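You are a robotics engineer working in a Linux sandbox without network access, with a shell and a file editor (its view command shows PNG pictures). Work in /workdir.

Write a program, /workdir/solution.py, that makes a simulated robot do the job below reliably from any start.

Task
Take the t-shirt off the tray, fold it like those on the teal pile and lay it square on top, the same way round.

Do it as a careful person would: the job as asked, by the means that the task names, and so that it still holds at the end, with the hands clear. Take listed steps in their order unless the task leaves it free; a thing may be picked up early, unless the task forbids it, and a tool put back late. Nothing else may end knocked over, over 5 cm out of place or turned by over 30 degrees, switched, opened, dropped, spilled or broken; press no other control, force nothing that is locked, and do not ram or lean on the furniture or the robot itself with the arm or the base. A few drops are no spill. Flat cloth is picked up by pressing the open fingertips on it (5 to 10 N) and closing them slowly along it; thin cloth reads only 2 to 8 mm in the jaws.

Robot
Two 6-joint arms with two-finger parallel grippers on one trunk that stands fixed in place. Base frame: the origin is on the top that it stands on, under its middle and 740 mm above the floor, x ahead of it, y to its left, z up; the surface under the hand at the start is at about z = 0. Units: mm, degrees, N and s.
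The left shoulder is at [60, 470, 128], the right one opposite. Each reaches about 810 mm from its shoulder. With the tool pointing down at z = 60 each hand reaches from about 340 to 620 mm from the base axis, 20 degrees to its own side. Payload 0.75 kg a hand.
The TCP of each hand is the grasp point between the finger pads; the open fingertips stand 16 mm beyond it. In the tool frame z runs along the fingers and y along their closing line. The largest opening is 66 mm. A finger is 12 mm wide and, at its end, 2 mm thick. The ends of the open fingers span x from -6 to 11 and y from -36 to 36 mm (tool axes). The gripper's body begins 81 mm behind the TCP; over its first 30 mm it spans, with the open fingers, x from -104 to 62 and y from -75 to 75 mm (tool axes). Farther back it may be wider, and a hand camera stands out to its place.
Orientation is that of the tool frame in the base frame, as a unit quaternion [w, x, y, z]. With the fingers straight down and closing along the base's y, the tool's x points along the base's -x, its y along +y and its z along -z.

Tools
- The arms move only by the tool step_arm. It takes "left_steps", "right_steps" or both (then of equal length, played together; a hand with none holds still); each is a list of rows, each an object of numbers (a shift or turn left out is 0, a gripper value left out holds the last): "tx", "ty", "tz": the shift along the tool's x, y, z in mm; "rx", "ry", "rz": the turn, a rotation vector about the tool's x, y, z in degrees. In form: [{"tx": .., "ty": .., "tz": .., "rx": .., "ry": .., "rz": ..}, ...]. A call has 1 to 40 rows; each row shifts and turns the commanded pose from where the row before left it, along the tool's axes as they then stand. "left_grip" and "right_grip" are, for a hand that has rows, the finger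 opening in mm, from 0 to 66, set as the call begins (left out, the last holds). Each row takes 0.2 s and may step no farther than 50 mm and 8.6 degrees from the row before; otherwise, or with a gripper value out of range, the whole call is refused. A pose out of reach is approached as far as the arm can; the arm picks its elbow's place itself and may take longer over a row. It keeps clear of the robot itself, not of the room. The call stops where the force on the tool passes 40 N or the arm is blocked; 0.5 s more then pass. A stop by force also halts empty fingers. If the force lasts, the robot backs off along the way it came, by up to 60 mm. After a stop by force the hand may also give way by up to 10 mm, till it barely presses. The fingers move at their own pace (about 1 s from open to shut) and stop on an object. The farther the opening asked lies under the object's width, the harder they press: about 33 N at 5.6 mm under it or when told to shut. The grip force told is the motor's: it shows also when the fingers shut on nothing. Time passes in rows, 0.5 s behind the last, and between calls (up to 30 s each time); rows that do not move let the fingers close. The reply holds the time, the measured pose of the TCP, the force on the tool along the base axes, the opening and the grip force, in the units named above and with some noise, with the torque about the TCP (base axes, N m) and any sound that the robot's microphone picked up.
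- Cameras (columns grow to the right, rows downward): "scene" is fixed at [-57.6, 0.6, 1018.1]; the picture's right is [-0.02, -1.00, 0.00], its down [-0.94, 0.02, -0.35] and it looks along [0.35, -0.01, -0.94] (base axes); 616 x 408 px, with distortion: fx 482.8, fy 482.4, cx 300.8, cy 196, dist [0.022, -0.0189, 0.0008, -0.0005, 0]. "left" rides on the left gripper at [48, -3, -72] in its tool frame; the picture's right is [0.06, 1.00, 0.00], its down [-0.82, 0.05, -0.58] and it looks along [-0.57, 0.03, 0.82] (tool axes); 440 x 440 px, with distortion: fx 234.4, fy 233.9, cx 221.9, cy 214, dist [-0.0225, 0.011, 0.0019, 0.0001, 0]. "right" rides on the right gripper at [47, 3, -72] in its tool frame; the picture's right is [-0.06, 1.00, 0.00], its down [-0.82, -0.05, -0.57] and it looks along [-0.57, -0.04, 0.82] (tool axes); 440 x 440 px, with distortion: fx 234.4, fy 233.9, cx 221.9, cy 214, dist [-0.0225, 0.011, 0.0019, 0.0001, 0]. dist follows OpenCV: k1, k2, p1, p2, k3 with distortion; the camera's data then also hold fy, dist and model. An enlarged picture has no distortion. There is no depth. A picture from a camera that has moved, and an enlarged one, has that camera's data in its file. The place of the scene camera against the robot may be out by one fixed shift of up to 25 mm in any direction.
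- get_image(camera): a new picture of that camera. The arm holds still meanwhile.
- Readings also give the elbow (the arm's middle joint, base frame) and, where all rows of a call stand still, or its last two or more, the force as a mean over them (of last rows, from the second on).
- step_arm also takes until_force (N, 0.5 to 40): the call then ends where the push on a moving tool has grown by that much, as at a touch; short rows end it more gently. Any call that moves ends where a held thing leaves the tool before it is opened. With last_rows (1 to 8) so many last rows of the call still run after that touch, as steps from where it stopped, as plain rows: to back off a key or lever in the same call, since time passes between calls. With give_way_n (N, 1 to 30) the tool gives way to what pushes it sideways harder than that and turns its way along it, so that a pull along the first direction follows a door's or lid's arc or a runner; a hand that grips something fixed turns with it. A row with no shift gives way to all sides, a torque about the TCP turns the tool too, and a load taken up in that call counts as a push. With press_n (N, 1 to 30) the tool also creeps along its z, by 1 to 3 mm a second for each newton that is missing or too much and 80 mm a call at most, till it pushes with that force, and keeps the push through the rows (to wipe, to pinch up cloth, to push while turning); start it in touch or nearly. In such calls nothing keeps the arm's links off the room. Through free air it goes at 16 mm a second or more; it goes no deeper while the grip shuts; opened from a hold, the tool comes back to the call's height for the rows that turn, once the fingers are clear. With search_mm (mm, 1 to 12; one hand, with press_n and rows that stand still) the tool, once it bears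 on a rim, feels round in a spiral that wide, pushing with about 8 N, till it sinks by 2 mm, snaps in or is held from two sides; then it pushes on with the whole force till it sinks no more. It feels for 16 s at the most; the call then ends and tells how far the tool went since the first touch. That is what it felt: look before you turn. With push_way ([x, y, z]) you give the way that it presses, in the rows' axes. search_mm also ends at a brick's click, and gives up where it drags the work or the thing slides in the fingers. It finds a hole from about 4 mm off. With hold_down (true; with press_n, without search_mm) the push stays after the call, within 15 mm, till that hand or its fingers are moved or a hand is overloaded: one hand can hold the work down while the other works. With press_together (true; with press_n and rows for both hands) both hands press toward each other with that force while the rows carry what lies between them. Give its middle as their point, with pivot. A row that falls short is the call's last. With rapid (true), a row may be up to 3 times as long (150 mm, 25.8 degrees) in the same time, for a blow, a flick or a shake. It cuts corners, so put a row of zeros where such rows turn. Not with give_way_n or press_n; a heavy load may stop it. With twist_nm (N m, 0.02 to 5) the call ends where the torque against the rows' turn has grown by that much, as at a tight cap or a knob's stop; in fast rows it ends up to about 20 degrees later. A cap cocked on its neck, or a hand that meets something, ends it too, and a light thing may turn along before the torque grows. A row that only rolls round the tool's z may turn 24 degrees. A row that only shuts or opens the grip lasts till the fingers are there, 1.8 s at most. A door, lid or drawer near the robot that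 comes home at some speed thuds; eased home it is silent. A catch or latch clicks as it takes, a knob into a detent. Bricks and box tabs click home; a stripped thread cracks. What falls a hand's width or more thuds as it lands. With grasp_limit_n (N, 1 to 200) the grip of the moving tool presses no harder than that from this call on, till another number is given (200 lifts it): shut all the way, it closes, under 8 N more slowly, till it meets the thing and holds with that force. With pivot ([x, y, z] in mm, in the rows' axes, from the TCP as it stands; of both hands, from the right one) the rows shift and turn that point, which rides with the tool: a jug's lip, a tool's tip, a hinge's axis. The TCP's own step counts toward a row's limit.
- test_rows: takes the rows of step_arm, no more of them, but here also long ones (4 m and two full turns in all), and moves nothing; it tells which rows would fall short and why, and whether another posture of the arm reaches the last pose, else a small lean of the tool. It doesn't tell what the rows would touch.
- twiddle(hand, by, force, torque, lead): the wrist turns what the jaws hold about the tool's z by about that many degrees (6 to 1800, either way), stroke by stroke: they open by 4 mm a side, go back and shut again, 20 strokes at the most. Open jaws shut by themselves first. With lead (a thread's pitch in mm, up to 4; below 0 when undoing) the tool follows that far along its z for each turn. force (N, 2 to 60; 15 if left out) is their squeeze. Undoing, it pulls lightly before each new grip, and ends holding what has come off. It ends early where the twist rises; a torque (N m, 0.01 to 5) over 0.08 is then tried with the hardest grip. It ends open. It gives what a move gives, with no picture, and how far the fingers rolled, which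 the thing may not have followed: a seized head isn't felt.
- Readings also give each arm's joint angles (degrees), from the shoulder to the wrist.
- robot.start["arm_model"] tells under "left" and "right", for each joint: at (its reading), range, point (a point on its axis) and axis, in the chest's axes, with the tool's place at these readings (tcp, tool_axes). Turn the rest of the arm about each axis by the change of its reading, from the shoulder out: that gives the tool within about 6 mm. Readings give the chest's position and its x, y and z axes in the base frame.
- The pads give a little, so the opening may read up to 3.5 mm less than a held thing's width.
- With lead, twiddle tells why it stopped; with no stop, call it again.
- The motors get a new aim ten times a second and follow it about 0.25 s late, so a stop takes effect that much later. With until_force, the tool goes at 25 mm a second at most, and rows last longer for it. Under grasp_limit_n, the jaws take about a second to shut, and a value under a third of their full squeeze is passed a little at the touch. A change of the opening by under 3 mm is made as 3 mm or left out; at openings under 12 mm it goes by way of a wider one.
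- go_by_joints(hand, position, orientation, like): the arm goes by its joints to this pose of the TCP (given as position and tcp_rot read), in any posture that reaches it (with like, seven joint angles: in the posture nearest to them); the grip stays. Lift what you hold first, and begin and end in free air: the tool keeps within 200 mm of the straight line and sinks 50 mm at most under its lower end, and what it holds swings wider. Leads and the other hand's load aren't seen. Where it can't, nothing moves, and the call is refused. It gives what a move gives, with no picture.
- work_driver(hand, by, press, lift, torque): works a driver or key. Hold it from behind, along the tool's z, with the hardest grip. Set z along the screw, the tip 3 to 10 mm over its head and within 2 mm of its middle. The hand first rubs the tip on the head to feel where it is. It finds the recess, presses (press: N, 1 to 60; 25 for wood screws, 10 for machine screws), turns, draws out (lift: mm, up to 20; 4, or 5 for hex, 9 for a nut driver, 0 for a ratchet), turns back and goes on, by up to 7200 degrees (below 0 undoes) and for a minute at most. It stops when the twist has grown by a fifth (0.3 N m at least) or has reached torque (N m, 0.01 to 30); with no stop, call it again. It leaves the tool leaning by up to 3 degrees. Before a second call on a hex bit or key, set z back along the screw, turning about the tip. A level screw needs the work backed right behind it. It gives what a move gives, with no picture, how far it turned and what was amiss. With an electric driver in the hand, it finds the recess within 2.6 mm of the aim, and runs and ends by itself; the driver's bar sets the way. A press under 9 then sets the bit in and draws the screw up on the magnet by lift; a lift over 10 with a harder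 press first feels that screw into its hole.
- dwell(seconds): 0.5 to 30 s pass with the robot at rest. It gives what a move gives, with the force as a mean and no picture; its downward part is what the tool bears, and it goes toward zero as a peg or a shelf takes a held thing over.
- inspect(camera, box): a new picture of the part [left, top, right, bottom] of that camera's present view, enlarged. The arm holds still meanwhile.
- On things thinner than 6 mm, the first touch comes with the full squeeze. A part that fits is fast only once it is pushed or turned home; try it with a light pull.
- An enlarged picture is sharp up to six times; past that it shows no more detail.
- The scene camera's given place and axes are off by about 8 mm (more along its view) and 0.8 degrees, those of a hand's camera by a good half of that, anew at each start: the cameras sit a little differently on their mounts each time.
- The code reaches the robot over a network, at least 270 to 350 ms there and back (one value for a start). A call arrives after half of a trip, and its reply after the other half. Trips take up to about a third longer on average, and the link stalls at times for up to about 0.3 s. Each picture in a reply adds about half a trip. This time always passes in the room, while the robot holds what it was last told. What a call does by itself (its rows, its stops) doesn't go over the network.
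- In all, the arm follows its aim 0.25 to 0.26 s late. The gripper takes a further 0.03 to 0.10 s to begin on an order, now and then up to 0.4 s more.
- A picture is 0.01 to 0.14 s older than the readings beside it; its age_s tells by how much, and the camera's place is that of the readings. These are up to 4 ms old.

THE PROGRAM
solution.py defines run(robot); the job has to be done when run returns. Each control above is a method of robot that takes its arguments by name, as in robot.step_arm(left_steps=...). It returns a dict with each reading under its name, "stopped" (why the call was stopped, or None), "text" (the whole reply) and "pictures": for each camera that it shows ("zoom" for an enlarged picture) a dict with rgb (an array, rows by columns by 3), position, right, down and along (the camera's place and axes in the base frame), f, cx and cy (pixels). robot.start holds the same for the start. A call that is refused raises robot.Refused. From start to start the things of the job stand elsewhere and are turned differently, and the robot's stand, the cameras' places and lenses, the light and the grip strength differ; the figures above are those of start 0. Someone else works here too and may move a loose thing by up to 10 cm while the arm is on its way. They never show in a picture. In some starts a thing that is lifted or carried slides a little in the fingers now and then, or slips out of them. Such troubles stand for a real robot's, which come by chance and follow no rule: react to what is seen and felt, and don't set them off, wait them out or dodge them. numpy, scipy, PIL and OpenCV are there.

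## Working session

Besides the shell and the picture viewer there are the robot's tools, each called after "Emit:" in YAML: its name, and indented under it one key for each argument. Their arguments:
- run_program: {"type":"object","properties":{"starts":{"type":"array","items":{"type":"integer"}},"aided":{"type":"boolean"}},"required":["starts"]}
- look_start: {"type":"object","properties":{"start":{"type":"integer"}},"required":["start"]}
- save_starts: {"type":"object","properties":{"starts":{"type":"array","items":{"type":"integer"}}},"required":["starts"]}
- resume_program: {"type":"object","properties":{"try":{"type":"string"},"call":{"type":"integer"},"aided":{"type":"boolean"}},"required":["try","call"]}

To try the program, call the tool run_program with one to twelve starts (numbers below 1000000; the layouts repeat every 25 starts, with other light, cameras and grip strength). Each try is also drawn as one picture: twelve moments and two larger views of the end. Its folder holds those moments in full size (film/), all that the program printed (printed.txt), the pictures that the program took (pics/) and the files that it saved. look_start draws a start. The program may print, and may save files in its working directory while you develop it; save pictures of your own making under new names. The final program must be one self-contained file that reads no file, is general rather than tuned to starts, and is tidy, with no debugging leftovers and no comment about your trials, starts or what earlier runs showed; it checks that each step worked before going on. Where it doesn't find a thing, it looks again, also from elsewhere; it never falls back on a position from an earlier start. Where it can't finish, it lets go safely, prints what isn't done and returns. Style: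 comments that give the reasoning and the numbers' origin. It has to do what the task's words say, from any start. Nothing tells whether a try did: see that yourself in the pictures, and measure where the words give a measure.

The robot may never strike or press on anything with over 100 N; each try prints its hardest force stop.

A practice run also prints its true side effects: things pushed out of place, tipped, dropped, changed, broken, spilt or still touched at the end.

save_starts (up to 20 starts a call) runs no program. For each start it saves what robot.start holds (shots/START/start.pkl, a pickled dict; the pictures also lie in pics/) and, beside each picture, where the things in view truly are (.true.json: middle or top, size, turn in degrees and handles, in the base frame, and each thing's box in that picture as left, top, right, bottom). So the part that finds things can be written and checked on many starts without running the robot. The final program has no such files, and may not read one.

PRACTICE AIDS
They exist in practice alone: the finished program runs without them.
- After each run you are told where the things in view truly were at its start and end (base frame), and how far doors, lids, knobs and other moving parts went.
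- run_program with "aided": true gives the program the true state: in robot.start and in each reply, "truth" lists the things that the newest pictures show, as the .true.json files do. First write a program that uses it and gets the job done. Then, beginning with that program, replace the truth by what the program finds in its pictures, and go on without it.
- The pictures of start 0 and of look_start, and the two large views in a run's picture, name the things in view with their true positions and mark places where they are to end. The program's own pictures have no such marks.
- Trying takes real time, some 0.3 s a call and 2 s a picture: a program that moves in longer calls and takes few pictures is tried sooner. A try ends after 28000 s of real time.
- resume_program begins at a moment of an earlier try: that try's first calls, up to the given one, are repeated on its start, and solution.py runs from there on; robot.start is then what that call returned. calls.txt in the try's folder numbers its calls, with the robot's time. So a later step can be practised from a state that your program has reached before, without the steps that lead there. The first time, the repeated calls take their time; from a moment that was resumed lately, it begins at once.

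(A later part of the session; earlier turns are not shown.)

```bash
cd /workdir; cat dev/part1.py
```

```text
"""Takes the T-shirt off the tray, folds it like those on the pile and lays it square on top of them.

1. Line up the scene camera and both arms, which read some degrees off, by looking at the fingertips.
2. Lift the shirt off the tray and slide the tray aside: a flat shirt needs all the table that both hands reach.
3. Shake the shirt out until it lies face down, with its collar away from the robot.
4. Turn both sides in and bring the hem up to the shoulders.
5. Slide the pile to where both hands reach it and lay the shirt on it, print up and collar toward the robot.
6. Slide the pile and the tray back to where they stood.

Each step is checked by the finger gap or in a picture; a fold that is not neat is shaken out and made again.
Units are mm, degrees and N in the base frame, in which the table top is z = 0 and its far edge x = 525.
"""
import cv2
import numpy as np
from scipy import ndimage
from scipy.optimize import least_squares, minimize
from scipy.spatial import cKDTree
from scipy.spatial.transform import Rotation

HANDS = ("left", "right")
SIDE = {"left": 1.0, "right": -1.0}
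OTHER = {"left": "right", "right": "left"}
UP = np.array([0.0, 0.0, 1.0])

# The robot's data sheet and arm model. TIP is the middle of the fingertips in the tool frame.
SHOULDER = {"left": np.array([60.0, 470.0, 128.0]), "right": np.array([60.0, -470.0, 128.0])}
UPPER_ARM, FOREARM, WRIST_TO_TCP = 306.0, 300.0, 200.0
TIP = np.array([2.5, 0.0, 16.0])

# The shirt's measures when flat: u runs from the shoulders to the hem, v from the middle to one side.
LENGTH, HALF_WIDTH = 503.0, 175.0
SLEEVE_TIP = (112, 268)
HALF_OUTLINE = [(13, 0, "collar"), (11, 30, "collar"), (0, 58, "collar"), (14, 77, "shoulder"), (53, 175, "sleeve"),
                (*SLEEVE_TIP, "sleeve"), (215, 207, "sleeve"), (206, 180, "armpit"), (270, 179, "waist"),
                (LENGTH - 130, 176, "hip"), (LENGTH, 174, "hem"), (LENGTH, 0, None)]
SLEEVE, BOTTOM = ("shoulder", "sleeve", "armpit"), ("hip", "hem")
NECK_TO_LOGO, LOGO_TO_LETTERS = 133.0, 57.0

# The measures of the folded shirts on the pile; their neck lies 13 mm inside the near edge.
PILE_SIZE, PILE_TOP = np.array([244.0, 215.0]), 41.0
PILE_LENGTH, PILE_WIDTH = PILE_SIZE
PILE_NECK = 13 - PILE_LENGTH / 2

# The shirt is worked on this far to the right, which leaves room for the pile on its left.
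MIDDLE = -55.0

# Robot time after which a lesser fold is accepted, and after which no more is tried: the job has to end in time.
LENIENT_AFTER, GIVE_UP_AFTER = 2200.0, 3200.0


class Trouble(Exception):
    """A step did not work."""


# Measuring a picture that doesn't show what it should ends in a ValueError (an empty selection).
FAULTS = (Trouble, ValueError)
def note(*what): pass  #D
def show(name, view, *marks, **more): pass  #D


# ---------------------------------------------------------------- geometry

def unit(v):
    v = np.asarray(v, float)
    return v / max(np.linalg.norm(v), 1e-9)


def dist(a, b):
    return float(np.linalg.norm(np.asarray(a, float) - b))


def heading(v):
    return float(np.degrees(np.arctan2(v[1], v[0])))


def way(angle):
    return np.array([np.cos(np.radians(angle)), np.sin(np.radians(angle))])


def wrap(angle, period=360.0):
    return (angle + period / 2) % period - period / 2


def at(xy, z):
    return np.array([xy[0], xy[1], z], float)


def turn(vector):
    return Rotation.from_rotvec(vector).as_matrix()


def degrees_between(rot, other):
    return np.degrees(Rotation.from_matrix(rot.T @ other).magnitude())


class Frame:
    """Axes u and v on the table."""

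    def __init__(self, origin, angle):
        self.origin, self.angle = np.asarray(origin, float), angle
        self.axes = np.array([way(angle), way(angle + 90)])

    def xy(self, *uv):
        return self.origin + np.asarray(uv if len(uv) == 2 else uv[0], float) @ self.axes

    def uv(self, xy):
        return (np.asarray(xy, float) - self.origin) @ self.axes.T


def extent(uv, axis, where, band=8):
    """Least and greatest value along one axis, within a band across the other."""
    values = uv[np.abs(uv[:, 1 - axis] - where) < band, axis]
    if not len(values):
        raise Trouble("the shirt is not where it should lie")
    return np.array([values.min(), values.max()])


# ---------------------------------------------------------------- arms

def tool(yaw, tilt=0.0, forward=0.0):
    """Fingers down and closing across yaw; their tips then swing by tilt toward yaw and by forward toward +x."""
    rot = turn(UP * np.radians(yaw)) @ turn([0, -np.radians(tilt), 0]) @ np.diag([-1.0, 1.0, -1.0])
    return turn([0, -np.radians(forward), 0]) @ rot


def pair(x, y, z, half, tilt=25.0, forward=0.0, yaw=90.0):
    """Both hands side by side and leaning apart, so that their bodies and cameras clear each other."""
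    return {h: ([x, y + SIDE[h] * half, z], tool(-SIDE[h] * yaw, tilt, forward)) for h in HANDS}


def spread(x, z, forward=0.0, half=240.0):
    """Both hands upright and as far apart as sleeve tips that are held just short of taut."""
    return pair(x, 0, z, half, 0, forward, 65)


def posture(hand, tcp, rot):
    """Distance from shoulder to wrist, bend of the wrist and the six joint axes, with the elbow up."""
    wrist = tcp - WRIST_TO_TCP * rot[:, 2]
    span = wrist - SHOULDER[hand]
    stretch = np.linalg.norm(span)
    out = unit(span * [1, 1, 0])
    d = min(stretch, UPPER_ARM + FOREARM - 0.1)
    rise = np.arctan2(span[2], span @ out) + np.arccos((UPPER_ARM**2 + d * d - FOREARM**2) / (2 * UPPER_ARM * d))
    elbow = SHOULDER[hand] + UPPER_ARM * (np.cos(rise) * out + np.sin(rise) * UP)
    fore, across = unit(wrist - elbow), np.cross(UP, out)
    axes = [(SHOULDER[hand], UP), (SHOULDER[hand], across), (elbow, across),
            (wrist, fore), (wrist, unit(np.cross(fore, rot[:, 2]))), (wrist, rot[:, 2])]
    return stretch, np.degrees(np.arccos(np.clip(fore @ rot[:, 2], -1, 1))), axes


def offset_pose(hand, tcp, rot, offsets):
    """The tool's pose after small turns (radians) of the six joints."""
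    axes = posture(hand, tcp, rot)[2]
    shift = sum(o * np.cross(axis, tcp - point) for o, (point, axis) in zip(offsets, axes))
    return tcp + shift, turn(sum(o * axis for o, (_, axis) in zip(offsets, axes))) @ rot


def reaches(hand, tip, rot):
    """True while the elbow stays bent (588 of 606 mm) and the wrist inside its range."""
    stretch, bend, _ = posture(hand, tip - rot @ TIP, rot)
    return stretch < 588 and bend < 118


def leaned(hand, tip, rot):
    """The orientation, with the fingers pointed outward by as little as the reach demands."""
    axis = -np.cross(UP, unit((tip - SHOULDER[hand]) * [1, 1, 0]))
    for coarse in np.arange(0.0, 100.0, 2.0):
        if reaches(hand, tip, turn(axis * np.radians(coarse)) @ rot):
            rots = [turn(axis * np.radians(lean)) @ rot for lean in np.arange(max(coarse - 1.75, 0), coarse + 0.1, 0.25)]
            return next(r for r in rots if reaches(hand, tip, r))
    raise Trouble(f"the {hand} hand can't reach {np.round(tip)}")


def pinch_pose(hand, xy, yaw, least_tilt=0.0):
    """Level fingertips that close across yaw, or as near to that as the reach allows; None if out of reach."""
    out = heading(np.asarray(xy, float) - SHOULDER[hand][:2])
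    off = wrap(yaw - out, 180)
    for share in np.linspace(1, 0, 11):
        for tilt in np.arange(least_tilt, 43, 3.0):
            rot = tool(out + off * share, tilt)
            if reaches(hand, at(xy, 70), rot):
                return rot
    return None


def on_table(hand, xy):
    """The spot, kept inside the table's far edge and so far from the camera pole at the origin that the hand clears it."""
    own_side = SIDE[hand] * xy[1]
    return np.array([np.clip(xy[0], 98 if own_side < 10 else 88 if own_side < 130 else 50, 512), xy[1]])


# ---------------------------------------------------------------- pictures

def project(cam, points):
    p = np.asarray(points, float) - cam["position"]
    depth = np.maximum(p @ cam["along"], 1.0)
    x, y = p @ cam["right"] / depth, p @ cam["down"] / depth
    if "dist" in cam:
        k1, k2, p1, p2, k3 = cam["dist"]
        r2 = np.minimum(x * x + y * y, 4.0)
        g = 1 + k1 * r2 + k2 * r2**2 + k3 * r2**3
        x, y = x * g + 2 * p1 * x * y + p2 * (r2 + 2 * x * x), y * g + p1 * (r2 + 2 * y * y) + 2 * p2 * x * y
    return np.stack([cam["f"] * x + cam["cx"], cam.get("fy", cam["f"]) * y + cam["cy"]], -1)


def shifted(cam, error):
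    """The camera moved by error[:3] and turned by error[3:6] (radians)."""
    rot = turn(error[3:6])
    return dict(cam, position=cam["position"] + error[:3], **{k: rot @ cam[k] for k in ("right", "down", "along")})


def largest(mask):
    labels, count = ndimage.label(mask)
    return labels == 1 + np.argmax(np.bincount(labels.ravel())[1:]) if count else mask


def solid(mask):
    """The largest patch of cloth, without specks and without the holes that its print leaves."""
    mask = ndimage.binary_closing(ndimage.binary_opening(mask, np.ones((3, 3))), np.ones((5, 5)))
    mask = ndimage.binary_fill_holes(largest(mask))
    if mask.sum() < 3000:
        raise Trouble("no teal cloth is in sight")
    return mask


def fingertip_pixel(cam, tcp, rot):
    """The end of the shut fingers: the farthest point of the one dark, colourless patch."""
    image = cv2.GaussianBlur(cam["rgb"], (0, 0), 1.0).astype(float)
    high, low = image.max(2), image.min(2)
    dark = (high < 0.5 * np.percentile(high, 75)) & (high - low < 0.38 * high + 3)
    dark = largest(ndimage.binary_opening(dark, np.ones((3, 3))))
    if dark.sum() < 500:
        return None
    pixels = np.argwhere(dark)[:, ::-1].astype(float)
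    along = pixels @ unit(project(cam, tcp + 16 * rot[:, 2]) - project(cam, tcp - 20 * rot[:, 2]))
    return pixels[along > along.max() - 2].mean(0)


class View:
    """Pictures redrawn from straight above on a level plane, one pixel to the millimetre.

    Later pictures only fill in what earlier ones miss. Colours are told by ratios, which brightness leaves alone.
    """

    def __init__(self, cams, z, xs, ys):
        self.cams, self.x0, self.y0 = cams, xs[1], ys[1]
        self.x, self.y = np.meshgrid(np.arange(xs[1], xs[0], -1.0), np.arange(ys[1], ys[0], -1.0), indexing="ij")
        grid = np.stack([self.x, self.y, np.full_like(self.x, z)], -1)
        self.rgb = np.zeros(grid.shape, np.float32)
        self.seen = np.zeros(self.x.shape, bool)
        for cam in cams:
            col, row = np.moveaxis(project(cam, grid), 2, 0).astype(np.float32)
            rows, cols = cam["rgb"].shape[:2]
            new = (col > 1) & (col < cols - 2) & (row > 1) & (row < rows - 2) & ~self.seen
            self.rgb[new] = cv2.remap(cam["rgb"], col, row, cv2.INTER_LINEAR)[new] * cam.get("gain", 1)
            self.seen |= new
        self.soft = cv2.GaussianBlur(self.rgb, (0, 0), 1.2) + 0.01
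        r, g, b = np.moveaxis(self.soft, 2, 0)
        self.teal = (g > 1.25 * r) & (b > 1.15 * r) & self.seen

    def hidden_side(self):
        """The side on which cloth runs out of the pictures, if it does."""
        cut = self.y[self.teal & ndimage.binary_dilation(~self.seen, iterations=3)]
        if np.sum(cut > -120) > 30 or self.teal.sum() < 5000:
            return "left"
        return "right" if len(cut) > 30 else None

    def grain(self):
        """The picture's fine pattern, with its contrast evened out."""
        def blur(image, sigma):
            weight = cv2.GaussianBlur(self.seen * 1.0, (0, 0), sigma) + 1e-6
            return cv2.GaussianBlur(image * self.seen, (0, 0), sigma) / weight

        light = np.log(self.rgb[..., 0].astype(float) + 5)
        detail = blur(light, 2.5) - blur(light, 12)
        return self.seen * detail / np.sqrt(blur(detail**2, 25) + 1e-5)

    def xy(self, pixels):
        pixels = np.asarray(pixels, float)
        return np.stack([self.x0 - pixels[..., 1], self.y0 - pixels[..., 0]], -1)

    def px(self, xy):
        xy = np.asarray(xy, float)
        return np.stack([self.y0 - xy[..., 1], self.x0 - xy[..., 0]], -1)

    def points(self, mask):
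        return np.stack([self.x[mask], self.y[mask]], -1)

    def near(self, xy, radius):
        return np.hypot(self.x - xy[0], self.y - xy[1]) < radius

    def outline(self, mask):
        found = cv2.findContours(mask.astype(np.uint8), cv2.RETR_EXTERNAL, cv2.CHAIN_APPROX_NONE)[0]
        return self.xy(max(found, key=len)[:, 0])

    def rectangle(self, mask):
        """Frame of the smallest rectangle round a patch, u pointing away from the robot, with size, box and outline."""
        outline = self.outline(mask)
        box = self.xy(cv2.boxPoints(cv2.minAreaRect(self.px(outline).astype(np.float32))))
        a, b = sorted((box[1] - box[0], box[2] - box[1]), key=lambda edge: abs(edge[1]))
        frame = Frame(box.mean(0), wrap(heading(a), 180))
        frame.size, frame.box, frame.outline = np.linalg.norm([a, b], axis=1), box, outline
        return frame

    def printed(self, mask):
        """White and yellow ink within the cloth: both hold far more red than teal does."""
        red, green = self.soft[..., 0], self.soft[..., 1]
        return ndimage.binary_erosion(mask, iterations=8) & (red > 0.8 * green) & (red > 1.8 * np.median(red[mask]))

    def inside(self, mask, point, margin):
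        """The spot nearest to a point that lies a margin inside the patch."""
        depth = ndimage.distance_transform_edt(mask)
        points = self.points(depth >= min(margin, depth.max()))
        return points[np.argmin(np.linalg.norm(points - point, axis=1))]

    def far_end(self, mask, direction):
        """A pinch 16 mm inside the patch's farthest corner in a direction, and the heading from there into the patch."""
        points = self.points(mask)
        along = points @ direction
        end = points[along > along.max() - 4]
        end = end[np.argmin(np.linalg.norm(end - end.mean(0), axis=1))]
        inward = unit(points[np.linalg.norm(points - end, axis=1) < 45].mean(0) - end)
        return end + 16 * inward, heading(inward)


def aligned(cam, scene):
    """A hand camera's picture, turned until the wood grain in it falls on that in the scene picture.

    A hand is up to 6 degrees off its reading, which would shift what it sees on the table by centimetres.
    """
    area = (-100, 660), (cam["position"][1] - 520, cam["position"][1] + 520)
    own, known = View([cam], 0, *area), View([scene], 0, *area)
    shared = ndimage.binary_erosion(own.seen & known.seen, iterations=8) & (known.x > 40) & (known.x < 535)
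    if shared.sum() < 8000:
        return cam
    every = slice(None, None, shared.sum() // 3000)
    points = known.points(shared)[every]
    rays = np.c_[points, np.zeros(len(points))] - cam["position"]
    target, grain = known.grain()[shared][every], own.grain()

    def mismatch(degrees):
        back = rays @ turn(np.radians(degrees))
        pixels = own.px(cam["position"][:2] - back[:, :2] * cam["position"][2] / back[:, 2:])
< truncated lines 344-424 >
...0]
        chords /= np.maximum(np.abs(chords), 1e-6)
        bow = np.abs(((legs - legs[..., :1]) / (chords[..., None] + 1e-9)).imag).max((1, 2))
        skew = np.abs(90 - np.abs(np.angle(chords[:, 0] * chords[:, 1].conj(), deg=True)))
        outward = -plane(chords.sum(1))
        good = (bow < 7) & (skew < 22) & (np.sum(outward * self.normals[corner], 1) > 0) & (outward[:, 0] > 0.3)
        if not good.any():
            return None
        best = np.argmin(np.where(good, bow, np.inf))
        return self.points[corner[best]], unit(outward[best])

    def agreement(self, points, normals, width):
        """For each point, 0 to 1: how well it lies on the outline and faces the same way; and its nearest outline point."""
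        gaps, nearest = self.tree.query(points, distance_upper_bound=3 * width)
        nearest = np.minimum(nearest, len(self.points) - 1)
        facing = np.sum(normals * self.normals[nearest], -1)
        return np.exp(-0.5 * (gaps / width) ** 2) * np.clip((facing - 0.8) / 0.15, 0, 1), nearest

    def refine(self, frame, points, normals, width):
        """One least-squares step that slides and turns the pattern onto the outline."""
        placed = frame.xy(points)
        weight, nearest = self.agreement(placed, normals @ frame.axes, width)
        centre, across = placed.mean(0), self.normals[nearest]
        arm = placed - centre
        rows = np.c_[across, (arm[:, 0] * across[:, 1] - arm[:, 1] * across[:, 0]) / 100]
        miss = np.sum((self.points[nearest] - placed) * across, 1)
        step = np.linalg.solve(rows.T @ (rows * weight[:, None]) + 0.2 * np.eye(3), rows.T @ (miss * weight))
        spin = step[2] / 100
        return Frame(centre + step[:2] + turn(UP * spin)[:2, :2] @ (frame.origin - centre), frame.angle + np.degrees(spin))

    def fit(self, parts, side=None):
        """The shirt's frame that best lays these parts of the pattern on the outline; its score is the share that fits.

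        Cloth edges wave by about 8 mm. Candidates come from laying 14 pattern points on every outline point in turn.
        """
        chosen = np.isin(PARTS, parts) & ((SIDES == side) | (side is None))
        points, normals = POINTS[chosen], NORMALS[chosen]
        penalty = 3 if parts == BOTTOM else 0
        z, n = points @ [1, 1j], normals @ [1, 1j]
        anchors = np.linspace(0, len(z) - 1, 14).astype(int)
        spin = (self.normals[::4] @ [1, 1j])[:, None] / n[anchors]
        shift = ((self.points[::4] @ [1, 1j])[:, None] - spin * z[anchors]).reshape(-1, 1)
        spin = spin.reshape(-1, 1)
        scores = self.agreement(plane(spin * z[::3] + shift), plane(spin * n[::3]), 12)[0].mean(1)
        scores -= penalty * stray(plane((self.points[::12] @ [1, 1j] - shift) / spin), 25)
        found = []
        for k in np.argsort(-scores)[:40]:
            frame = Frame(plane(shift[k, 0]), np.angle(spin[k, 0], deg=True))
            for width in (16, 16, 12, 12, 8, 8, 8):
                frame = self.refine(frame, points, normals, width)
            frame.side = side
            frame.score = (self.agreement(frame.xy(points), normals @ frame.axes, 8)[0].mean()
                           - penalty * stray(frame.uv(self.points), 15))
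            found.append(frame)
        return max(found, key=lambda frame: frame.score)


def measure_laid(points):
    """Frame of a shirt that lies with its collar away from the robot, with the measures that tell how flat it is."""
    xs = np.arange(140, 331, 10)
    slope, y = np.polyfit(xs, [extent(points, 1, x, 2).mean() for x in xs], 1)
    shirt = Frame([560, y + slope * 560], heading([-1, -slope]))
    uv = shirt.uv(points)
    # The collar hangs over the table's edge, so u = 0 is reckoned from the sloping shoulder seams.
    seam_u, seam_v, _ = zip(*HALF_OUTLINE[3:5])
    shoulders = [np.mean([extent(uv, 0, s * v, 2)[0] - np.interp(v, seam_v, seam_u) for v in (100, 120, 140)]) for s in (1, -1)]
    shirt = Frame(shirt.xy(np.mean(shoulders), 0), shirt.angle)
    uv = shirt.uv(points)
    shirt.hem = np.array([extent(uv, 0, v)[1] for v in (-140, 0, 140)])
    shirt.width = min(np.ptp(extent(uv, 1, u)) for u in (250, 300, 350, 400, 440))
    shirt.sleeve = min(extent(uv, 1, 115, 55) * [-1, 1])
    shirt.skew = abs(shoulders[0] - shoulders[1])
    note("laid", shirt.origin, round(shirt.angle, 1), shirt.hem, round(shirt.width), round(shirt.sleeve), round(shirt.skew))  #D
    return shirt


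def ready_to_fold(shirt, slack):
    """In its place, and of nearly full length and width: any crease or tucked sleeve makes it smaller than the pattern."""
    in_place = abs(wrap(shirt.angle - 180)) < 5 and abs(shirt.origin[0] - 557) < 18 and abs(shirt.origin[1] - MIDDLE) < 35
    return (in_place and shirt.hem.min() > LENGTH - 48 - slack and np.ptp(shirt.hem) < 22 + slack and shirt.skew < 14 + slack
            and shirt.width > 2 * HALF_WIDTH - 17 - slack and shirt.sleeve > HALF_WIDTH + 30 - slack)


# ---------------------------------------------------------------- moving and looking

class Rig:
    """Moves the fingertips in the base frame, with the errors of joints and scene camera taken out."""

    def __init__(self, robot):
        self.robot, self.now = robot, robot.start
        self.scene = robot.start["pictures"]["scene"]
        self.scene_error = np.zeros(6)
        self.offsets = {h: np.zeros(6) for h in HANDS}
        # aim: the TCP's commanded pose, as the robot counts it; goal: the true pose of the fingertips that it stands for.
        self.aim, self.goal = {}, {}
        self.adopt(HANDS)

    def call(self, name, **arguments):
        try:
            reply = getattr(self.robot, name)(**arguments)
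        except self.robot.Refused as refusal:
            raise Trouble(str(refusal)) from refusal
        if "left_position" in reply:
            self.now = reply
        return reply

    def read(self, hand):
        w, x, y, z = self.now[hand + "_tcp_rot"]
        return np.array(self.now[hand + "_position"], float), Rotation.from_quat([x, y, z, w]).as_matrix()

    def where(self, hand):
        tcp, rot = offset_pose(hand, *self.read(hand), self.offsets[hand])
        return tcp + rot @ TIP, rot

    def adopt(self, hands):
        """Go on from the measured pose, as is needed after a stop or a press."""
        for h in hands:
            self.aim[h], self.goal[h] = self.read(h), self.where(h)

    def tip(self, hand):
        return self.goal[hand][0].copy()

    def above(self, hands, z):
        """A leg straight up to a height, for hands that are lower."""
        return {h: (at(self.tip(h), max(self.tip(h)[2], z)), None) for h in hands}

    def between(self, hand, start, end, share):
        """The pose to command a share of the way from one fingertip pose to another."""
        tip = start[0] + (end[0] - start[0]) * share
        rot = leaned(hand, tip, start[1] @ turn(Rotation.from_matrix(start[1].T @ end[1]).as_rotvec() * share))
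        return offset_pose(hand, tip - rot @ TIP, rot, -self.offsets[hand])

    def plan(self, legs, step):
        """Poses to command, evenly spaced by at most a step and 7.5 degrees, and the fingertip poses at the end."""
        hands = [h for h in HANDS if any(h in leg for leg in legs)]
        last, path, shares = dict(self.goal), [], np.linspace(0, 1, 21)
        for leg in legs:
            ends = {}
            for h in hands:
                tip, rot = leg.get(h, last[h])
                ends[h] = np.array(tip, float), last[h][1] if rot is None else rot
            samples = [{h: self.between(h, last[h], ends[h], share) for h in hands} for share in shares]
            costs = [max(max(dist(a[h][0], b[h][0]) / leg.get("step", step), degrees_between(a[h][1], b[h][1]) / 7.5)
                         for h in hands) + 1e-6 for a, b in zip(samples, samples[1:])]
            spent = np.cumsum([0] + costs)
            count = max(leg.get("rows", 1), int(np.ceil(spent[-1] - 1e-3)))
            for share in np.interp(np.linspace(0, spent[-1], count + 1)[1:], spent, shares):
                path.append({h: self.between(h, last[h], ends[h], share) for h in hands})
            last.update(ends)
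        return path, last

    def move(self, *legs, grip=None, step=45.0, **options):
        """Runs straight legs. A leg maps hands to (fingertip place, orientation or None) and may set "rows" and "step"."""
        grip = grip or {}
        path, ends = self.plan([{h: self.goal[h] for h in grip} | legs[0], *legs[1:]], step)
        rows, aim = {h: [] for h in path[0]}, dict(self.aim)
        for poses in path:
            # A row may step 50 mm and 8.6 degrees at most.
            parts = max(int(np.ceil(max(dist(aim[h][0], p) / 49.5, degrees_between(aim[h][1], r) / 8.5, 0.1)))
                        for h, (p, r) in poses.items())
            for h, (p, r) in poses.items():
                here, rot = aim[h]
                spin = Rotation.from_matrix(rot.T @ r).as_rotvec() / parts
                for _ in range(parts):
                    values = np.r_[rot.T @ (p - here) / parts, np.degrees(spin)]
                    rows[h].append(dict(zip(("tx", "ty", "tz", "rx", "ry", "rz"), map(float, values))))
                    rot = rot @ turn(spin)
                aim[h] = p, r
        for first in range(0, max(map(len, rows.values())), 40):
            reply = self.call("step_arm", **{h + "_steps": r[first:first + 40] for h, r in rows.items()},
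                              **{h + "_grip": float(g) for h, g in grip.items()}, **options)
            if reply["stopped"] or "out of reach" in reply["text"]:
                self.adopt(rows)
                raise Trouble(reply["stopped"] or "an arm fell short of its way")
        self.aim, self.goal = aim, ends

    def park(self, hands=HANDS, **options):
        """Up, then out to the sides, where the hands don't hide the table from the scene camera."""
        self.move(self.above(hands, 130), {h: ([300, SIDE[h] * 540, 240], tool(0)) for h in hands}, **options)

    def zoom(self, points):
        """An enlarged scene picture of the box round some points, or None if they are out of view."""
        uv = project(shifted(self.scene, self.scene_error), points)
        size = self.scene["rgb"].shape[1::-1]
        low, high = np.clip(uv.min(0), 0, size), np.clip(uv.max(0), 0, size)
        if (high - low).min() < 20:
            return None
        return self.call("inspect", camera="scene", box=[int(v) for v in (*low, *high)])["pictures"]["zoom"]

    def hand_picture(self, hand):
        """The hand's picture at its true pose, cut off above the fingers."""
        cam = self.call("get_image", camera=hand)["pictures"][hand]
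        tcp, rot = self.read(hand)
        clear = int(project(cam, tcp + rot @ TIP)[1]) - 24
        true_tcp, true_rot = offset_pose(hand, tcp, rot, self.offsets[hand])
        fix = true_rot @ rot.T
        return dict(cam, rgb=cam["rgb"][:clear], position=true_tcp + fix @ (cam["position"] - tcp),
                    **{k: fix @ cam[k] for k in ("right", "down", "along")})

    def lookout(self, hand, y):
        """Three hand pictures that together span the table's depth."""
        scene = shifted(self.call("get_image", camera="scene")["pictures"]["scene"], self.scene_error)
        cams = []
        for x, tilt in ((170, 0), (215, 14), (290, 24)):
            self.move({hand: ([x, y, 325], tool(0, tilt))}, {"rows": 2}, grip={hand: 66})
            cams.append(aligned(self.hand_picture(hand), scene))
        self.park([hand])
        return cams

    def look(self, xs=(-20, 640), ys=(-400, 470), z=4.0, tiles=1, spare=HANDS):
        """A view of part of the table. Where the scene camera misses cloth, a spare hand looks as well."""
        cuts = np.linspace(*ys, tiles + 1)
        cams = [self.zoom([[x, y, z] for x in xs for y in part]) for part in zip(cuts, cuts[1:])]
        view = View([shifted(cam, self.scene_error) for cam in cams if cam], z, xs, ys)
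        hidden = view.hidden_side()
        if hidden in spare:
            return View(view.cams + self.lookout(hidden, SIDE[hidden] * 210), z, xs, ys)
        if spare and view.teal.sum() < 5000:
            return View(view.cams + self.lookout(spare[0], SIDE[spare[0]] * 40), z, xs, ys)
        return view

    def in_view(self, point):
        uv = project(self.scene, point)
        return bool(np.all(uv > 22) and np.all(uv < np.array(self.scene["rgb"].shape[1::-1]) - 22))

    def sight_fingertips(self, hand):
        """Shows the shut fingers to the scene camera at several heights and tilts; yields what each picture tells."""
        for x, y, z, tilt, yaw in ((400, 300, 40, 45, 90), (330, 150, 40, 45, 100), (230, 180, 40, 45, 110),
                                   (430, 120, 90, 70, 90), (440, 300, 100, 70, 90), (330, 250, 200, 70, 90)):
            # A spot out of view moves inward; on the tray's side the hand stays well above the heap.
            spots = [np.array([x, SIDE[hand] * v, z if hand == "left" and v >= 120 else max(z, 150)]) for v in range(y, -60, -30)]
            spot = next(filter(self.in_view, spots), None)
            if spot is None:
                continue
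            self.move(self.above([hand], spot[2]), {hand: (spot, tool(-SIDE[hand] * yaw, tilt))}, {"rows": 1}, grip={hand: 0})
            tcp, rot = self.read(hand)
            tip = tcp + rot @ TIP
            cam = self.zoom([tip + [a, b, 0] for a in (-60, 60) for b in (-60, 60)])
            pixel = fingertip_pixel(cam, tcp, rot) if cam else None
            if pixel is not None:
                lever = np.array([np.cross(axis, tip - point) for point, axis in posture(hand, tcp, rot)[2]]).T
                yield cam, tip, lever, pixel
        self.park([hand], grip={hand: 50})

    def calibrate(self):
        """Fits the scene camera's pose and the joints' offsets to the sightings, each held to its stated spread."""
        seen = [(i, *sighting) for i, hand in enumerate(HANDS) for sighting in self.sight_fingertips(hand)]
        spread = np.r_[[15.0] * 3, np.radians([0.6] * 3 + [0.5, 0.5, 0.5, 2, 2, 2] * 2)]

        def misses(errors):
            return np.array([(project(shifted(cam, errors), tip + lever @ errors[6 + 6 * i:12 + 6 * i]) - pixel)
                             * dist(tip, cam["position"]) / cam["f"] for i, cam, tip, lever, pixel in seen])

        while len(seen) >= 5:
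            errors = least_squares(lambda e: np.r_[misses(e).ravel(), e / spread], np.zeros(18), x_scale=spread,
                                   loss="soft_l1", f_scale=2.0).x
            left_over = np.hypot(*misses(errors).T)
            if left_over.max() < 4:
                self.scene_error, self.offsets = errors[:6], {"left": errors[6:12], "right": errors[12:]}
                self.goal = {h: self.where(h) for h in HANDS}
                note("calibration", left_over.round(1))  #D
                return
            del seen[np.argmax(left_over)]
        raise Trouble("the scene camera does not see the fingertips")
```

```bash
cd /workdir; sed -n 340,428p dev/part1.py
```

```text
    def mismatch(degrees):
        back = rays @ turn(np.radians(degrees))
        pixels = own.px(cam["position"][:2] - back[:, :2] * cam["position"][2] / back[:, 2:])
        likeness = np.mean(target * ndimage.map_coordinates(grain, pixels.T[::-1], order=1))
        return 0.002 * np.sum(np.square(degrees)) - likeness

    steps = np.arange(-6, 6.1, 0.6)
    guess = np.array(min(((a, b, c) for a in steps for b in steps for c in steps[2:-2:2]), key=mismatch))
    fit = minimize(mismatch, guess, method="Nelder-Mead",
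                   options={"initial_simplex": guess + 0.4 * np.eye(4, 3), "xatol": 0.02})
    gain = np.median(known.rgb[shared]) / np.median(own.rgb[shared])
    return dict(shifted(cam, np.r_[0, 0, 0, np.radians(fit.x)]) if fit.fun < -0.2 else cam, gain=gain)


def footprint(cams, top, beyond):
    """The rectangle that a pile covers, left of y = beyond. Seen aslant, only that is teal both at its foot and at its top."""
    area = (90, 560), (beyond, 840)
    high, low = View(cams, top - 8, *area), View(cams, 8, *area)
    found = high.rectangle(solid(high.teal & low.teal))
    show("footprint", high, lines=[found.box]); note("footprint", found.origin, round(found.angle, 1), found.size)  #D
    return found


def find_print(view, frame):
    """Where the print puts the neck in a frame, the lettering's slant, and its distance beyond the logo (0 if hidden)."""
    ink = view.printed(solid(view.teal))
    yellow = view.soft[..., 2] < 0.7 * view.soft[..., 0]
    logo = frame.uv(view.points(ink & largest(ndimage.binary_dilation(ink, iterations=3) & ~yellow)))
    letters = frame.uv(view.points(ink & yellow))
    if len(logo) < 1000:
        raise Trouble("the print does not show")
    slant = spacing = 0.0
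    if len(letters) > 200 and np.ptp(letters[:, 1]) > 70:
        slant = -np.degrees(np.arctan(np.polyfit(letters[:, 1], letters[:, 0], 1)[0]))
        spacing = letters[:, 0].mean() - logo[:, 0].mean()
    return logo.mean(0) - NECK_TO_LOGO * way(slant), slant, spacing


# ---------------------------------------------------------------- the shirt's shape

def pattern():
    """Points every 8 mm along the flat shirt's outline: their places, outward normals, parts and sides."""
    rows = []
    for (u0, v0, name), (u1, v1, _) in zip(HALF_OUTLINE, HALF_OUTLINE[1:]):
        a, b = np.array([u0, v0]), np.array([u1, v1])
        count = round(dist(a, b) / 8)
        du, dv = unit(b - a)
        for share in (np.arange(count) + 0.5) / count:
            for side in (1, -1):
                rows.append(((a + (b - a) * share) * [1, side], np.array([-dv, du * side]), name, side))
    return [np.array(column) for column in zip(*rows)]


POINTS, NORMALS, PARTS, SIDES = pattern()


def plane(numbers):
    return np.stack([numbers.real, numbers.imag], -1)


def stray(uv, margin):
    """Share of an outline that lies beside or beyond the pattern's hem end, where a true hem has no cloth."""
    u, v = uv[..., 0], np.abs(uv[..., 1])
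    return np.mean((u > LENGTH + margin) | (u > LENGTH - 150) & (v > HALF_WIDTH + margin), -1)


class Outline:
    """The edge of the shirt as it lies, in which parts of the pattern are looked for."""

    def __init__(self, view, mask):
        raw = view.outline(mask)
        self.points = ndimage.gaussian_filter1d(raw, 2, axis=0, mode="wrap")
        tangent = ndimage.gaussian_filter1d(raw, 4, axis=0, order=1, mode="wrap")
        normals = tangent[:, ::-1] * [1, -1] / np.maximum(np.linalg.norm(tangent, axis=1, keepdims=True), 1e-6)
        self.normals = normals * np.sign(np.sum(normals * (raw - raw.mean(0))))
        self.tree = cKDTree(self.points)

    def hem_corner(self):
        """Place and outward direction of a far, square corner whose straight legs (155 mm) are too long for a sleeve's."""
        length = np.r_[0, np.cumsum(np.linalg.norm(np.diff(self.points, axis=0), axis=1))]
        here, offsets = np.arange(0, length[-1], 3.0), np.linspace(15, 155, 15)
        index = np.searchsorted(length, (here[:, None, None] + np.array([offsets, -offsets])) % length[-1])
        legs, corner = self.points[index] @ [1, 1j], np.searchsorted(length, here)
        chords = legs[..., -1] - legs[..., 0]
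        chords /= np.maximum(np.abs(chords), 1e-6)
        bow = np.abs(((legs - legs[..., :1]) / (chords[..., None] + 1e-9)).imag).max((1, 2))
        skew = np.abs(90 - np.abs(np.angle(chords[:, 0] * chords[:, 1].conj(), deg=True)))
        outward = -plane(chords.sum(1))
```

```bash
cd /workdir; sed -n 1,330p dev/part2.py
```

```text
class Grips(Rig):
    """Pinching cloth, letting go of it, and trying a step again."""

    attempt = 0        # failed tries of the step that was begun last
    unsettled = False  # a step broke off, so the hands may be anywhere and hold anything
    pile_out = False   # the pile stands beside the working place

    def press(self, hands, force, rows=6, **options):
        self.move({h: self.goal[h] for h in hands} | {"rows": rows}, press_n=force, **options)

    def touch(self, hands, force, **options):
        """Creeps on until the fingertips rest on something; the joints sag too much to trust a height."""
        for rows in (8, 5, 5, 5, 5, 5):
            before = {h: self.read(h)[0] for h in hands}
            self.press(hands, force, rows, **options)
            if all(dist(self.read(h)[0], before[h]) < 5 or self.now[h + "_contact_force"][2] > 7 for h in hands):
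                return

    def grasp(self, hands, force=5):
        """Presses the open fingertips on the cloth and shuts them along it. Friction adds some newtons to the force."""
        self.touch(hands, force)
        self.press(hands, force, grip={h: 0 for h in hands})
        self.adopt(hands)
        self.check(hands)

    def holds(self, hand):
        """Empty fingers shut to 0; one layer of cloth reads under a millimetre, a bunch of it far more."""
        return 0.2 < self.now[hand + "_finger_gap"] < 22

    def check(self, hands=HANDS):
        if not all(map(self.holds, hands)):
            raise Trouble("there is nothing in the fingers")

    def approach(self, poses, opening, floor=0.0, hover=75.0):
        """Brings the open fingertips 16 mm over their spots, half of that back along tilted fingers, which creep forward."""
        self.move(self.above(poses, hover), {h: (at(xy, hover), rot) for h, (xy, rot) in poses.items()},
                  {h: (at(xy, floor + 16) - 8 * rot[:, 2] * [1, 1, 0], rot) for h, (xy, rot) in poses.items()} | {"step": 20},
                  grip={h: opening for h in poses})

    def pinch(self, spots, opening=44, floor=0.0, tilt=0.0, hover=75.0):
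        """Takes the cloth at a (place, yaw) for each given hand."""
        poses = {h: (on_table(h, xy), pinch_pose(h, xy, yaw, tilt)) for h, (xy, yaw) in spots.items()}
        if any(rot is None for _, rot in poses.values()):
            raise Trouble("the cloth is out of reach")
        self.approach(poses, opening, floor, hover)
        self.grasp(list(spots))

    def raise_hands(self):
        self.move(self.above(HANDS, 105))
        self.check()

    def release(self, hands=HANDS, opening=40):
        self.move({"rows": 2}, grip={h: opening for h in hands})

    def set_down(self, hand):
        """Lifts what one hand holds clear of the table and trails it down, away from both the tray and the pile."""
        y, end = (-110, -110) if self.pile_out else (90, 160)
        rot = tool(-SIDE[hand] * 50)
        self.move(self.above([hand], 420), *[{hand: (point, rot)} for point in ([420, y, 380], [420, y, 300], [150, end, 60])])

    def clear_hands(self):
        """Lets go without dropping anything: what hangs in the air is first lowered to the table."""
        holding = [h for h in HANDS if self.holds(h)]
        empty = [h for h in HANDS if h not in holding]
        if empty:
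            self.release(empty)
            self.park(empty)
        if not holding:
            return
        z = max(self.tip(h)[2] for h in holding)
        if z > 100 and empty:
            self.set_down(*holding)
        elif z > 100:
            half = np.clip(dist(self.tip("left"), self.tip("right")) / 2 - 15, 75, 200)
            self.move(pair(400, MIDDLE, z, half), pair(200, MIDDLE, 70, half))
        self.release(holding)
        self.park(holding)

    def retry(self, tries, step, *arguments):
        """Runs a step, each try beginning with empty hands; raises the last try's fault."""
        for attempt in range(tries):
            try:
                if self.unsettled:
                    self.clear_hands()
                    self.unsettled = False
                self.attempt = attempt
                return step(*arguments)
            except FAULTS as fault:
                print(f"{self.now['clock']:.0f} s, {step.__name__.replace('_', ' ')}: {fault}")
                note("TROUBLE", step.__name__, fault)  #D
                self.unsettled = True
                if attempt == tries - 1:
                    raise


# ---------------------------------------------------------------- the job

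class Job(Grips):
    # Right of the sleeve of a shirt that is spread at MIDDLE, and ahead of the right arm's foot.
    TRAY_ASIDE = Frame([365, -490], 0)

    pile = pile_home = tray = tray_home = packet = None
    stacked = False  # the shirt lies on the pile
    strict = True    # a fold that is not neat is made again

    def cloth(self, view):
        """The shirt: the largest teal patch outside the pile. Seen aslant, the pile's top shows shifted along it."""
        uv = np.abs(self.pile.uv(np.stack([view.x, view.y], -1)))
        return solid(view.teal & np.any(uv > PILE_SIZE / 2 + [40, 15], -1))

    def find_shirt(self):
        view = self.look(tiles=2)
        return view, self.cloth(view)

    # ------------------------------------------------------------ tray

    def find_tray(self):
        """The tray is the large grey patch: bluer than the wood, and unlike a shadow no darker."""
        area = (20, 560), (-560, 160)
        view = self.look(*area, z=20, spare=())
        if self.attempt > 1:
            view = View(view.cams + self.lookout("right", -200), 20, *area)
        r, g, b = np.moveaxis(view.soft, 2, 0)
        wood = np.median(view.soft[(r > 1.25 * b) & view.seen], 0)
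        grey = (b / r > 1.22 * wood[2] / wood[0]) & (b > 0.9 * wood[2]) & view.seen & ~view.teal
        mask = largest(ndimage.binary_opening(ndimage.binary_fill_holes(grey) & (view.x < 515), np.ones((9, 9))))
        if mask.sum() < 60000:
            raise Trouble("the tray is not in sight")
        self.tray = view.rectangle(mask)
        show("tray", view, lines=[self.tray.box]); note("tray", self.tray.origin, round(self.tray.angle, 1), self.tray.size)  #D
        if np.all(np.abs(self.tray.uv(view.points(view.teal))) < self.tray.size / 2, 1).sum() > 4000:
            raise Trouble("the shirt is still on the tray")

    def carry_off(self, spot, floor):
        hand = "left" if spot[1] > 100 else "right"
        self.pinch({hand: (spot, -SIDE[hand] * 50)}, opening=60, floor=floor, hover=130)
        self.set_down(hand)
        self.check([hand])
        self.release([hand], 50)
        self.park([hand])

    def lift_heap(self, floor):
        view = self.look()
        mask = self.cloth(view)
        self.carry_off(view.inside(mask, view.points(mask).mean(0) - [15, 0], 25), floor)

    def unload_tray(self):
        self.lift_heap(25)
        self.find_tray()

    def slide_tray(self, goal):
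        """Draws the tray by its right rim, which is 22 mm high; a corner in the way keeps it off the right arm's foot."""
        def rim(frame, z):
            return {"right": (at(frame.xy(0, 3 - self.tray_home.size[1] / 2), z), tool(frame.angle))}

        start = self.tray
        corner = [Frame([self.TRAY_ASIDE.origin[0], self.tray_home.origin[1] - 40], 0)] if self.TRAY_ASIDE in (start, goal) else []
        self.move(rim(start, 90), rim(start, 12) | {"step": 25}, grip={"right": 40})
        try:
            self.move({}, grip={"right": 0})
            self.check(["right"])
            self.move(*[rim(stop, 15) for stop in corner + [goal]], step=30)
            self.tray = goal
        finally:
            self.move({}, grip={"right": 30})
            self.park(["right"])

    def clear_tray(self):
        self.find_tray()
        self.tray_home = self.tray_home or self.tray
        self.slide_tray(self.TRAY_ASIDE)

    def return_tray(self):
        if self.tray is self.TRAY_ASIDE and self.attempt < 2:
            self.slide_tray(self.tray_home)
        self.find_tray()
        if dist(self.tray.origin, self.tray_home.origin) > 20 or abs(self.tray.angle - self.tray_home.angle) > 8:
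            self.slide_tray(self.tray_home)
            raise Trouble("the tray is not back in its place")

    # ------------------------------------------------------------ spreading the shirt out
    # Hung by one corner, the shirt shows the opposite one lowest. Hung by those two, it shows a third. So the hands get
    # to both sleeves, which brings out the hem; and hung by the hem's corners it can be drawn flat over the table's edge.

    def draw_out(self, spot):
        """The left hand hangs the shirt by a spot and trails it down in a line; returns a pinch at the line's free end."""
        y = 130 if self.in_view([320, 200, 0]) else 50

        def left_hand(*points):
            return [{"left": ([320, v, z], tool(-50))} for v, z in points]

        for _ in range(3):
            self.pinch({"left": spot})
            # 560 mm up, little of the shirt's 650 mm diagonal is left on the table; its end stays put on the way down.
            self.move(self.above(["left"], 150), *left_hand((y, 560)), {"rows": 2},
                      *left_hand((y - 30, 515), (y + 70, 405), (y + 270, 205)))
            self.check(["left"])
            view = self.look(spare=["right"])
            spot = view.far_end(self.cloth(view), way(-90))
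            show("line", view, spot[0])  #D
            if spot[0][1] < y + 60 and pinch_pose("right", *spot) is not None:
                return spot
            # A short line means that the hand is far from a corner: lay it within reach and begin from its other end.
            self.move(*left_hand((y + 150, 400), (-100, 400), (-100, 230), (150, 50)))
            self.release(["left"], 50)
            self.park(["left"])
            view, mask = self.find_shirt()
            spot = view.far_end(mask, way(-90))
            show("line", view, spot[0])  #D
        raise Trouble("no corner of the shirt comes free")

    def next_grip(self, view, mask, held):
        """With the shirt spread from two held corners: which hand moves to which spot, and what the hands then hold."""
        outline = Outline(view, mask)
        hem, corner = outline.fit(BOTTOM), outline.hem_corner()

        def free(point):
            return all(dist(point, xy) > 70 for xy in held.values())

        def tip_near(point, outward):
            return view.far_end(mask & view.near(point, 70), outward)

        note("grip?", round(hem.score, 2), corner is not None)  #D
        # Two thirds of a pattern part rarely fit by chance; but a hem corner looks much like a sleeve's end.
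        if hem.score > 0.66 and all(free(hem.xy(LENGTH, s * HALF_WIDTH)) for s in (1, -1)):
            return None, None, "shaken"
        for sleeve in sorted((outline.fit(SLEEVE, side) for side in (1, -1)), key=lambda frame: -frame.score):
            note("grip? sleeve", round(sleeve.score, 2))  #D
            end = sleeve.xy(SLEEVE_TIP[0], sleeve.side * SLEEVE_TIP[1])
            if sleeve.score > (0.8 if corner else 0.66) and free(end):
                spot = tip_near(end, way(sleeve.angle + sleeve.side * 105))
                # The hand on the collar's side holds the other sleeve only if it is nearly a sleeve span away.
                hand = "right" if sleeve.origin[1] < spot[0][1] else "left"
                hand, grip = (OTHER[hand], "sleeves") if dist(spot[0], held[hand]) > 375 else (hand, "diagonal")
                if pinch_pose(hand, *spot) is not None:
                    return hand, spot, grip
        if corner:
            spot, hand = tip_near(*corner), max(HANDS, key=lambda h: dist(held[h], corner[0]))
            if pinch_pose(hand, *spot) is not None:
                return hand, spot, "hem"
        # Else the likeliest sleeve is the sharper of the two far corners.
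        points = view.points(mask)
        farthest = points[:, 0].max()
        loose = mask & (view.x > farthest - 130) & (np.abs(view.y) < 170)
        ends = {h: view.far_end(loose, way(SIDE[h] * 42)) for h in HANDS}

        def bluntness(hand):
            xy, inward = ends[hand]
            return xy[0] < farthest - 80, np.sum(mask & view.near(xy - 16 * way(inward), 50))

        hand = min(HANDS, key=bluntness)
        return hand, ends[hand], "sleeves"

    def shake_out(self, spot):
        """Works from one spot to a hold on both sleeves or both hem corners, and lays the shirt down from there."""
        self.pinch({"right": self.draw_out(spot)})
        for _ in range(3):
            self.raise_hands()
            self.move(spread(420, 400), spread(430, 360), spread(170, 100, forward=20), pair(150, 0, 34, 240, 0, 35))
            self.check()
            held = {h: self.tip(h)[:2] for h in HANDS}
            view = self.look(spare=())
            if view.hidden_side() == "left":
                self.release(["left"], 50)
                view = self.look(spare=["left"])
            mask = self.cloth(view)
            hand, spot, grip = self.next_grip(view, mask, held)
            note("diag", hand, grip); show("diag", view, *([spot[0]] if spot else []))  #D
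            if hand is None:
                break
            self.release([hand], 50)
            self.pinch({h: (view.inside(mask, held[h], 12), 90) for h in HANDS if not self.holds(h)} | {hand: spot})
            if grip == "hem":
                return self.hang_by_hem(HALF_WIDTH - 20)
            if grip == "sleeves":
                return self.hang_by_sleeves(240)
        self.release()
        self.park()
        return "shaken"

    def hang_by_sleeves(self, half):
        """The hem touches down near the robot and the shirt is laid away from it, so the hem ends within easy reach."""
        self.raise_hands()
        self.move(*[spread(x, z, half=half) for x, z in ((250, 450), (125, 430), (125, 375), (210, 270), (440, 70), (505, 32))])
        self.release()
        self.park()
        return "sleeves"

    def hang_by_hem(self, half):
        """The shirt hangs free beyond the far edge and is drawn in over it, which strokes it flat and opens the sleeves."""
        self.raise_hands()
        self.move(*[pair(x, MIDDLE, z, half) for x, z in ((350, 300), (380, 540), (530, 505), (555, 420), (480, 240))],
                  pair(330, MIDDLE, 85, half, forward=10), pair(134, MIDDLE, 42, half), pair(100, MIDDLE, 28, half) | {"step": 20})
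        self.check()
        self.release(opening=44)
        self.move(pair(88, MIDDLE, 70, half), step=20)
        self.park()
        return "hem"

    def spread_out(self, view, mask, shirt, face_up, done):
        """One step toward a flat shirt, chosen by what shows and by the steps done so far; returns the step's name."""
        if done[-2:] == ["missed"] * 2:
            self.lift_heap(0)
            return "moved"
        stuck = done[-4:] == ["sleeves", "hem"] * 2 or done[-3:] == ["hem"] * 3 or (shirt and shirt.sleeve < HALF_WIDTH + 25)
        if shirt and not stuck:
            spots = {h: view.far_end(mask & (view.x > 380), way(SIDE[h] * 75)) for h in HANDS}
            self.pinch(spots)
            return self.hang_by_sleeves(min(240, dist(spots["left"][0], spots["right"][0]) / 2 - 8))
        hem = Outline(view, mask).fit(BOTTOM)
        note("hem fit", round(hem.score, 2), round(hem.angle))  #D
        if hem.score > 0.57:
            # Each hem corner has its hand, or the shirt would come to lie face up.
            s = 1 if face_up else -1
            corners = [view.inside(mask, hem.xy(LENGTH - 15, s * SIDE[h] * (HALF_WIDTH - 20)), 13) for h in HANDS]
            crossed = corners[0][1] < corners[1][1] - 100
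            if not (stuck or crossed) and all(pinch_pose(h, p, 0, 15) is not None and p[0] < 525 for h, p in zip(HANDS, corners)):
                self.pinch({h: (p, hem.angle + 90) for h, p in zip(HANDS, corners)}, opening=36, tilt=15)
                return self.hang_by_hem(dist(*corners) / 2 + 4)
            corner = view.inside(mask, hem.xy(LENGTH, s * HALF_WIDTH), 12)
            if pinch_pose("left", corner, 0) is not None and corner[0] < 520:
                return self.shake_out((corner, hem.angle + s * 45))
        angles = (135, 90) if done[-1:] == ["hem"] else (-15, 40, 90)
        ends = [view.far_end(mask & (view.x < 525), way(angle)) for angle in angles]
        return self.shake_out(next((end for end in ends if 260 < dist(end[0], SHOULDER["left"][:2]) < 700), ends[-1]))

    def flatten(self, done):
        """Spreads the shirt until it is ready to fold, asking a millimetre less after each try past the fourth."""
```

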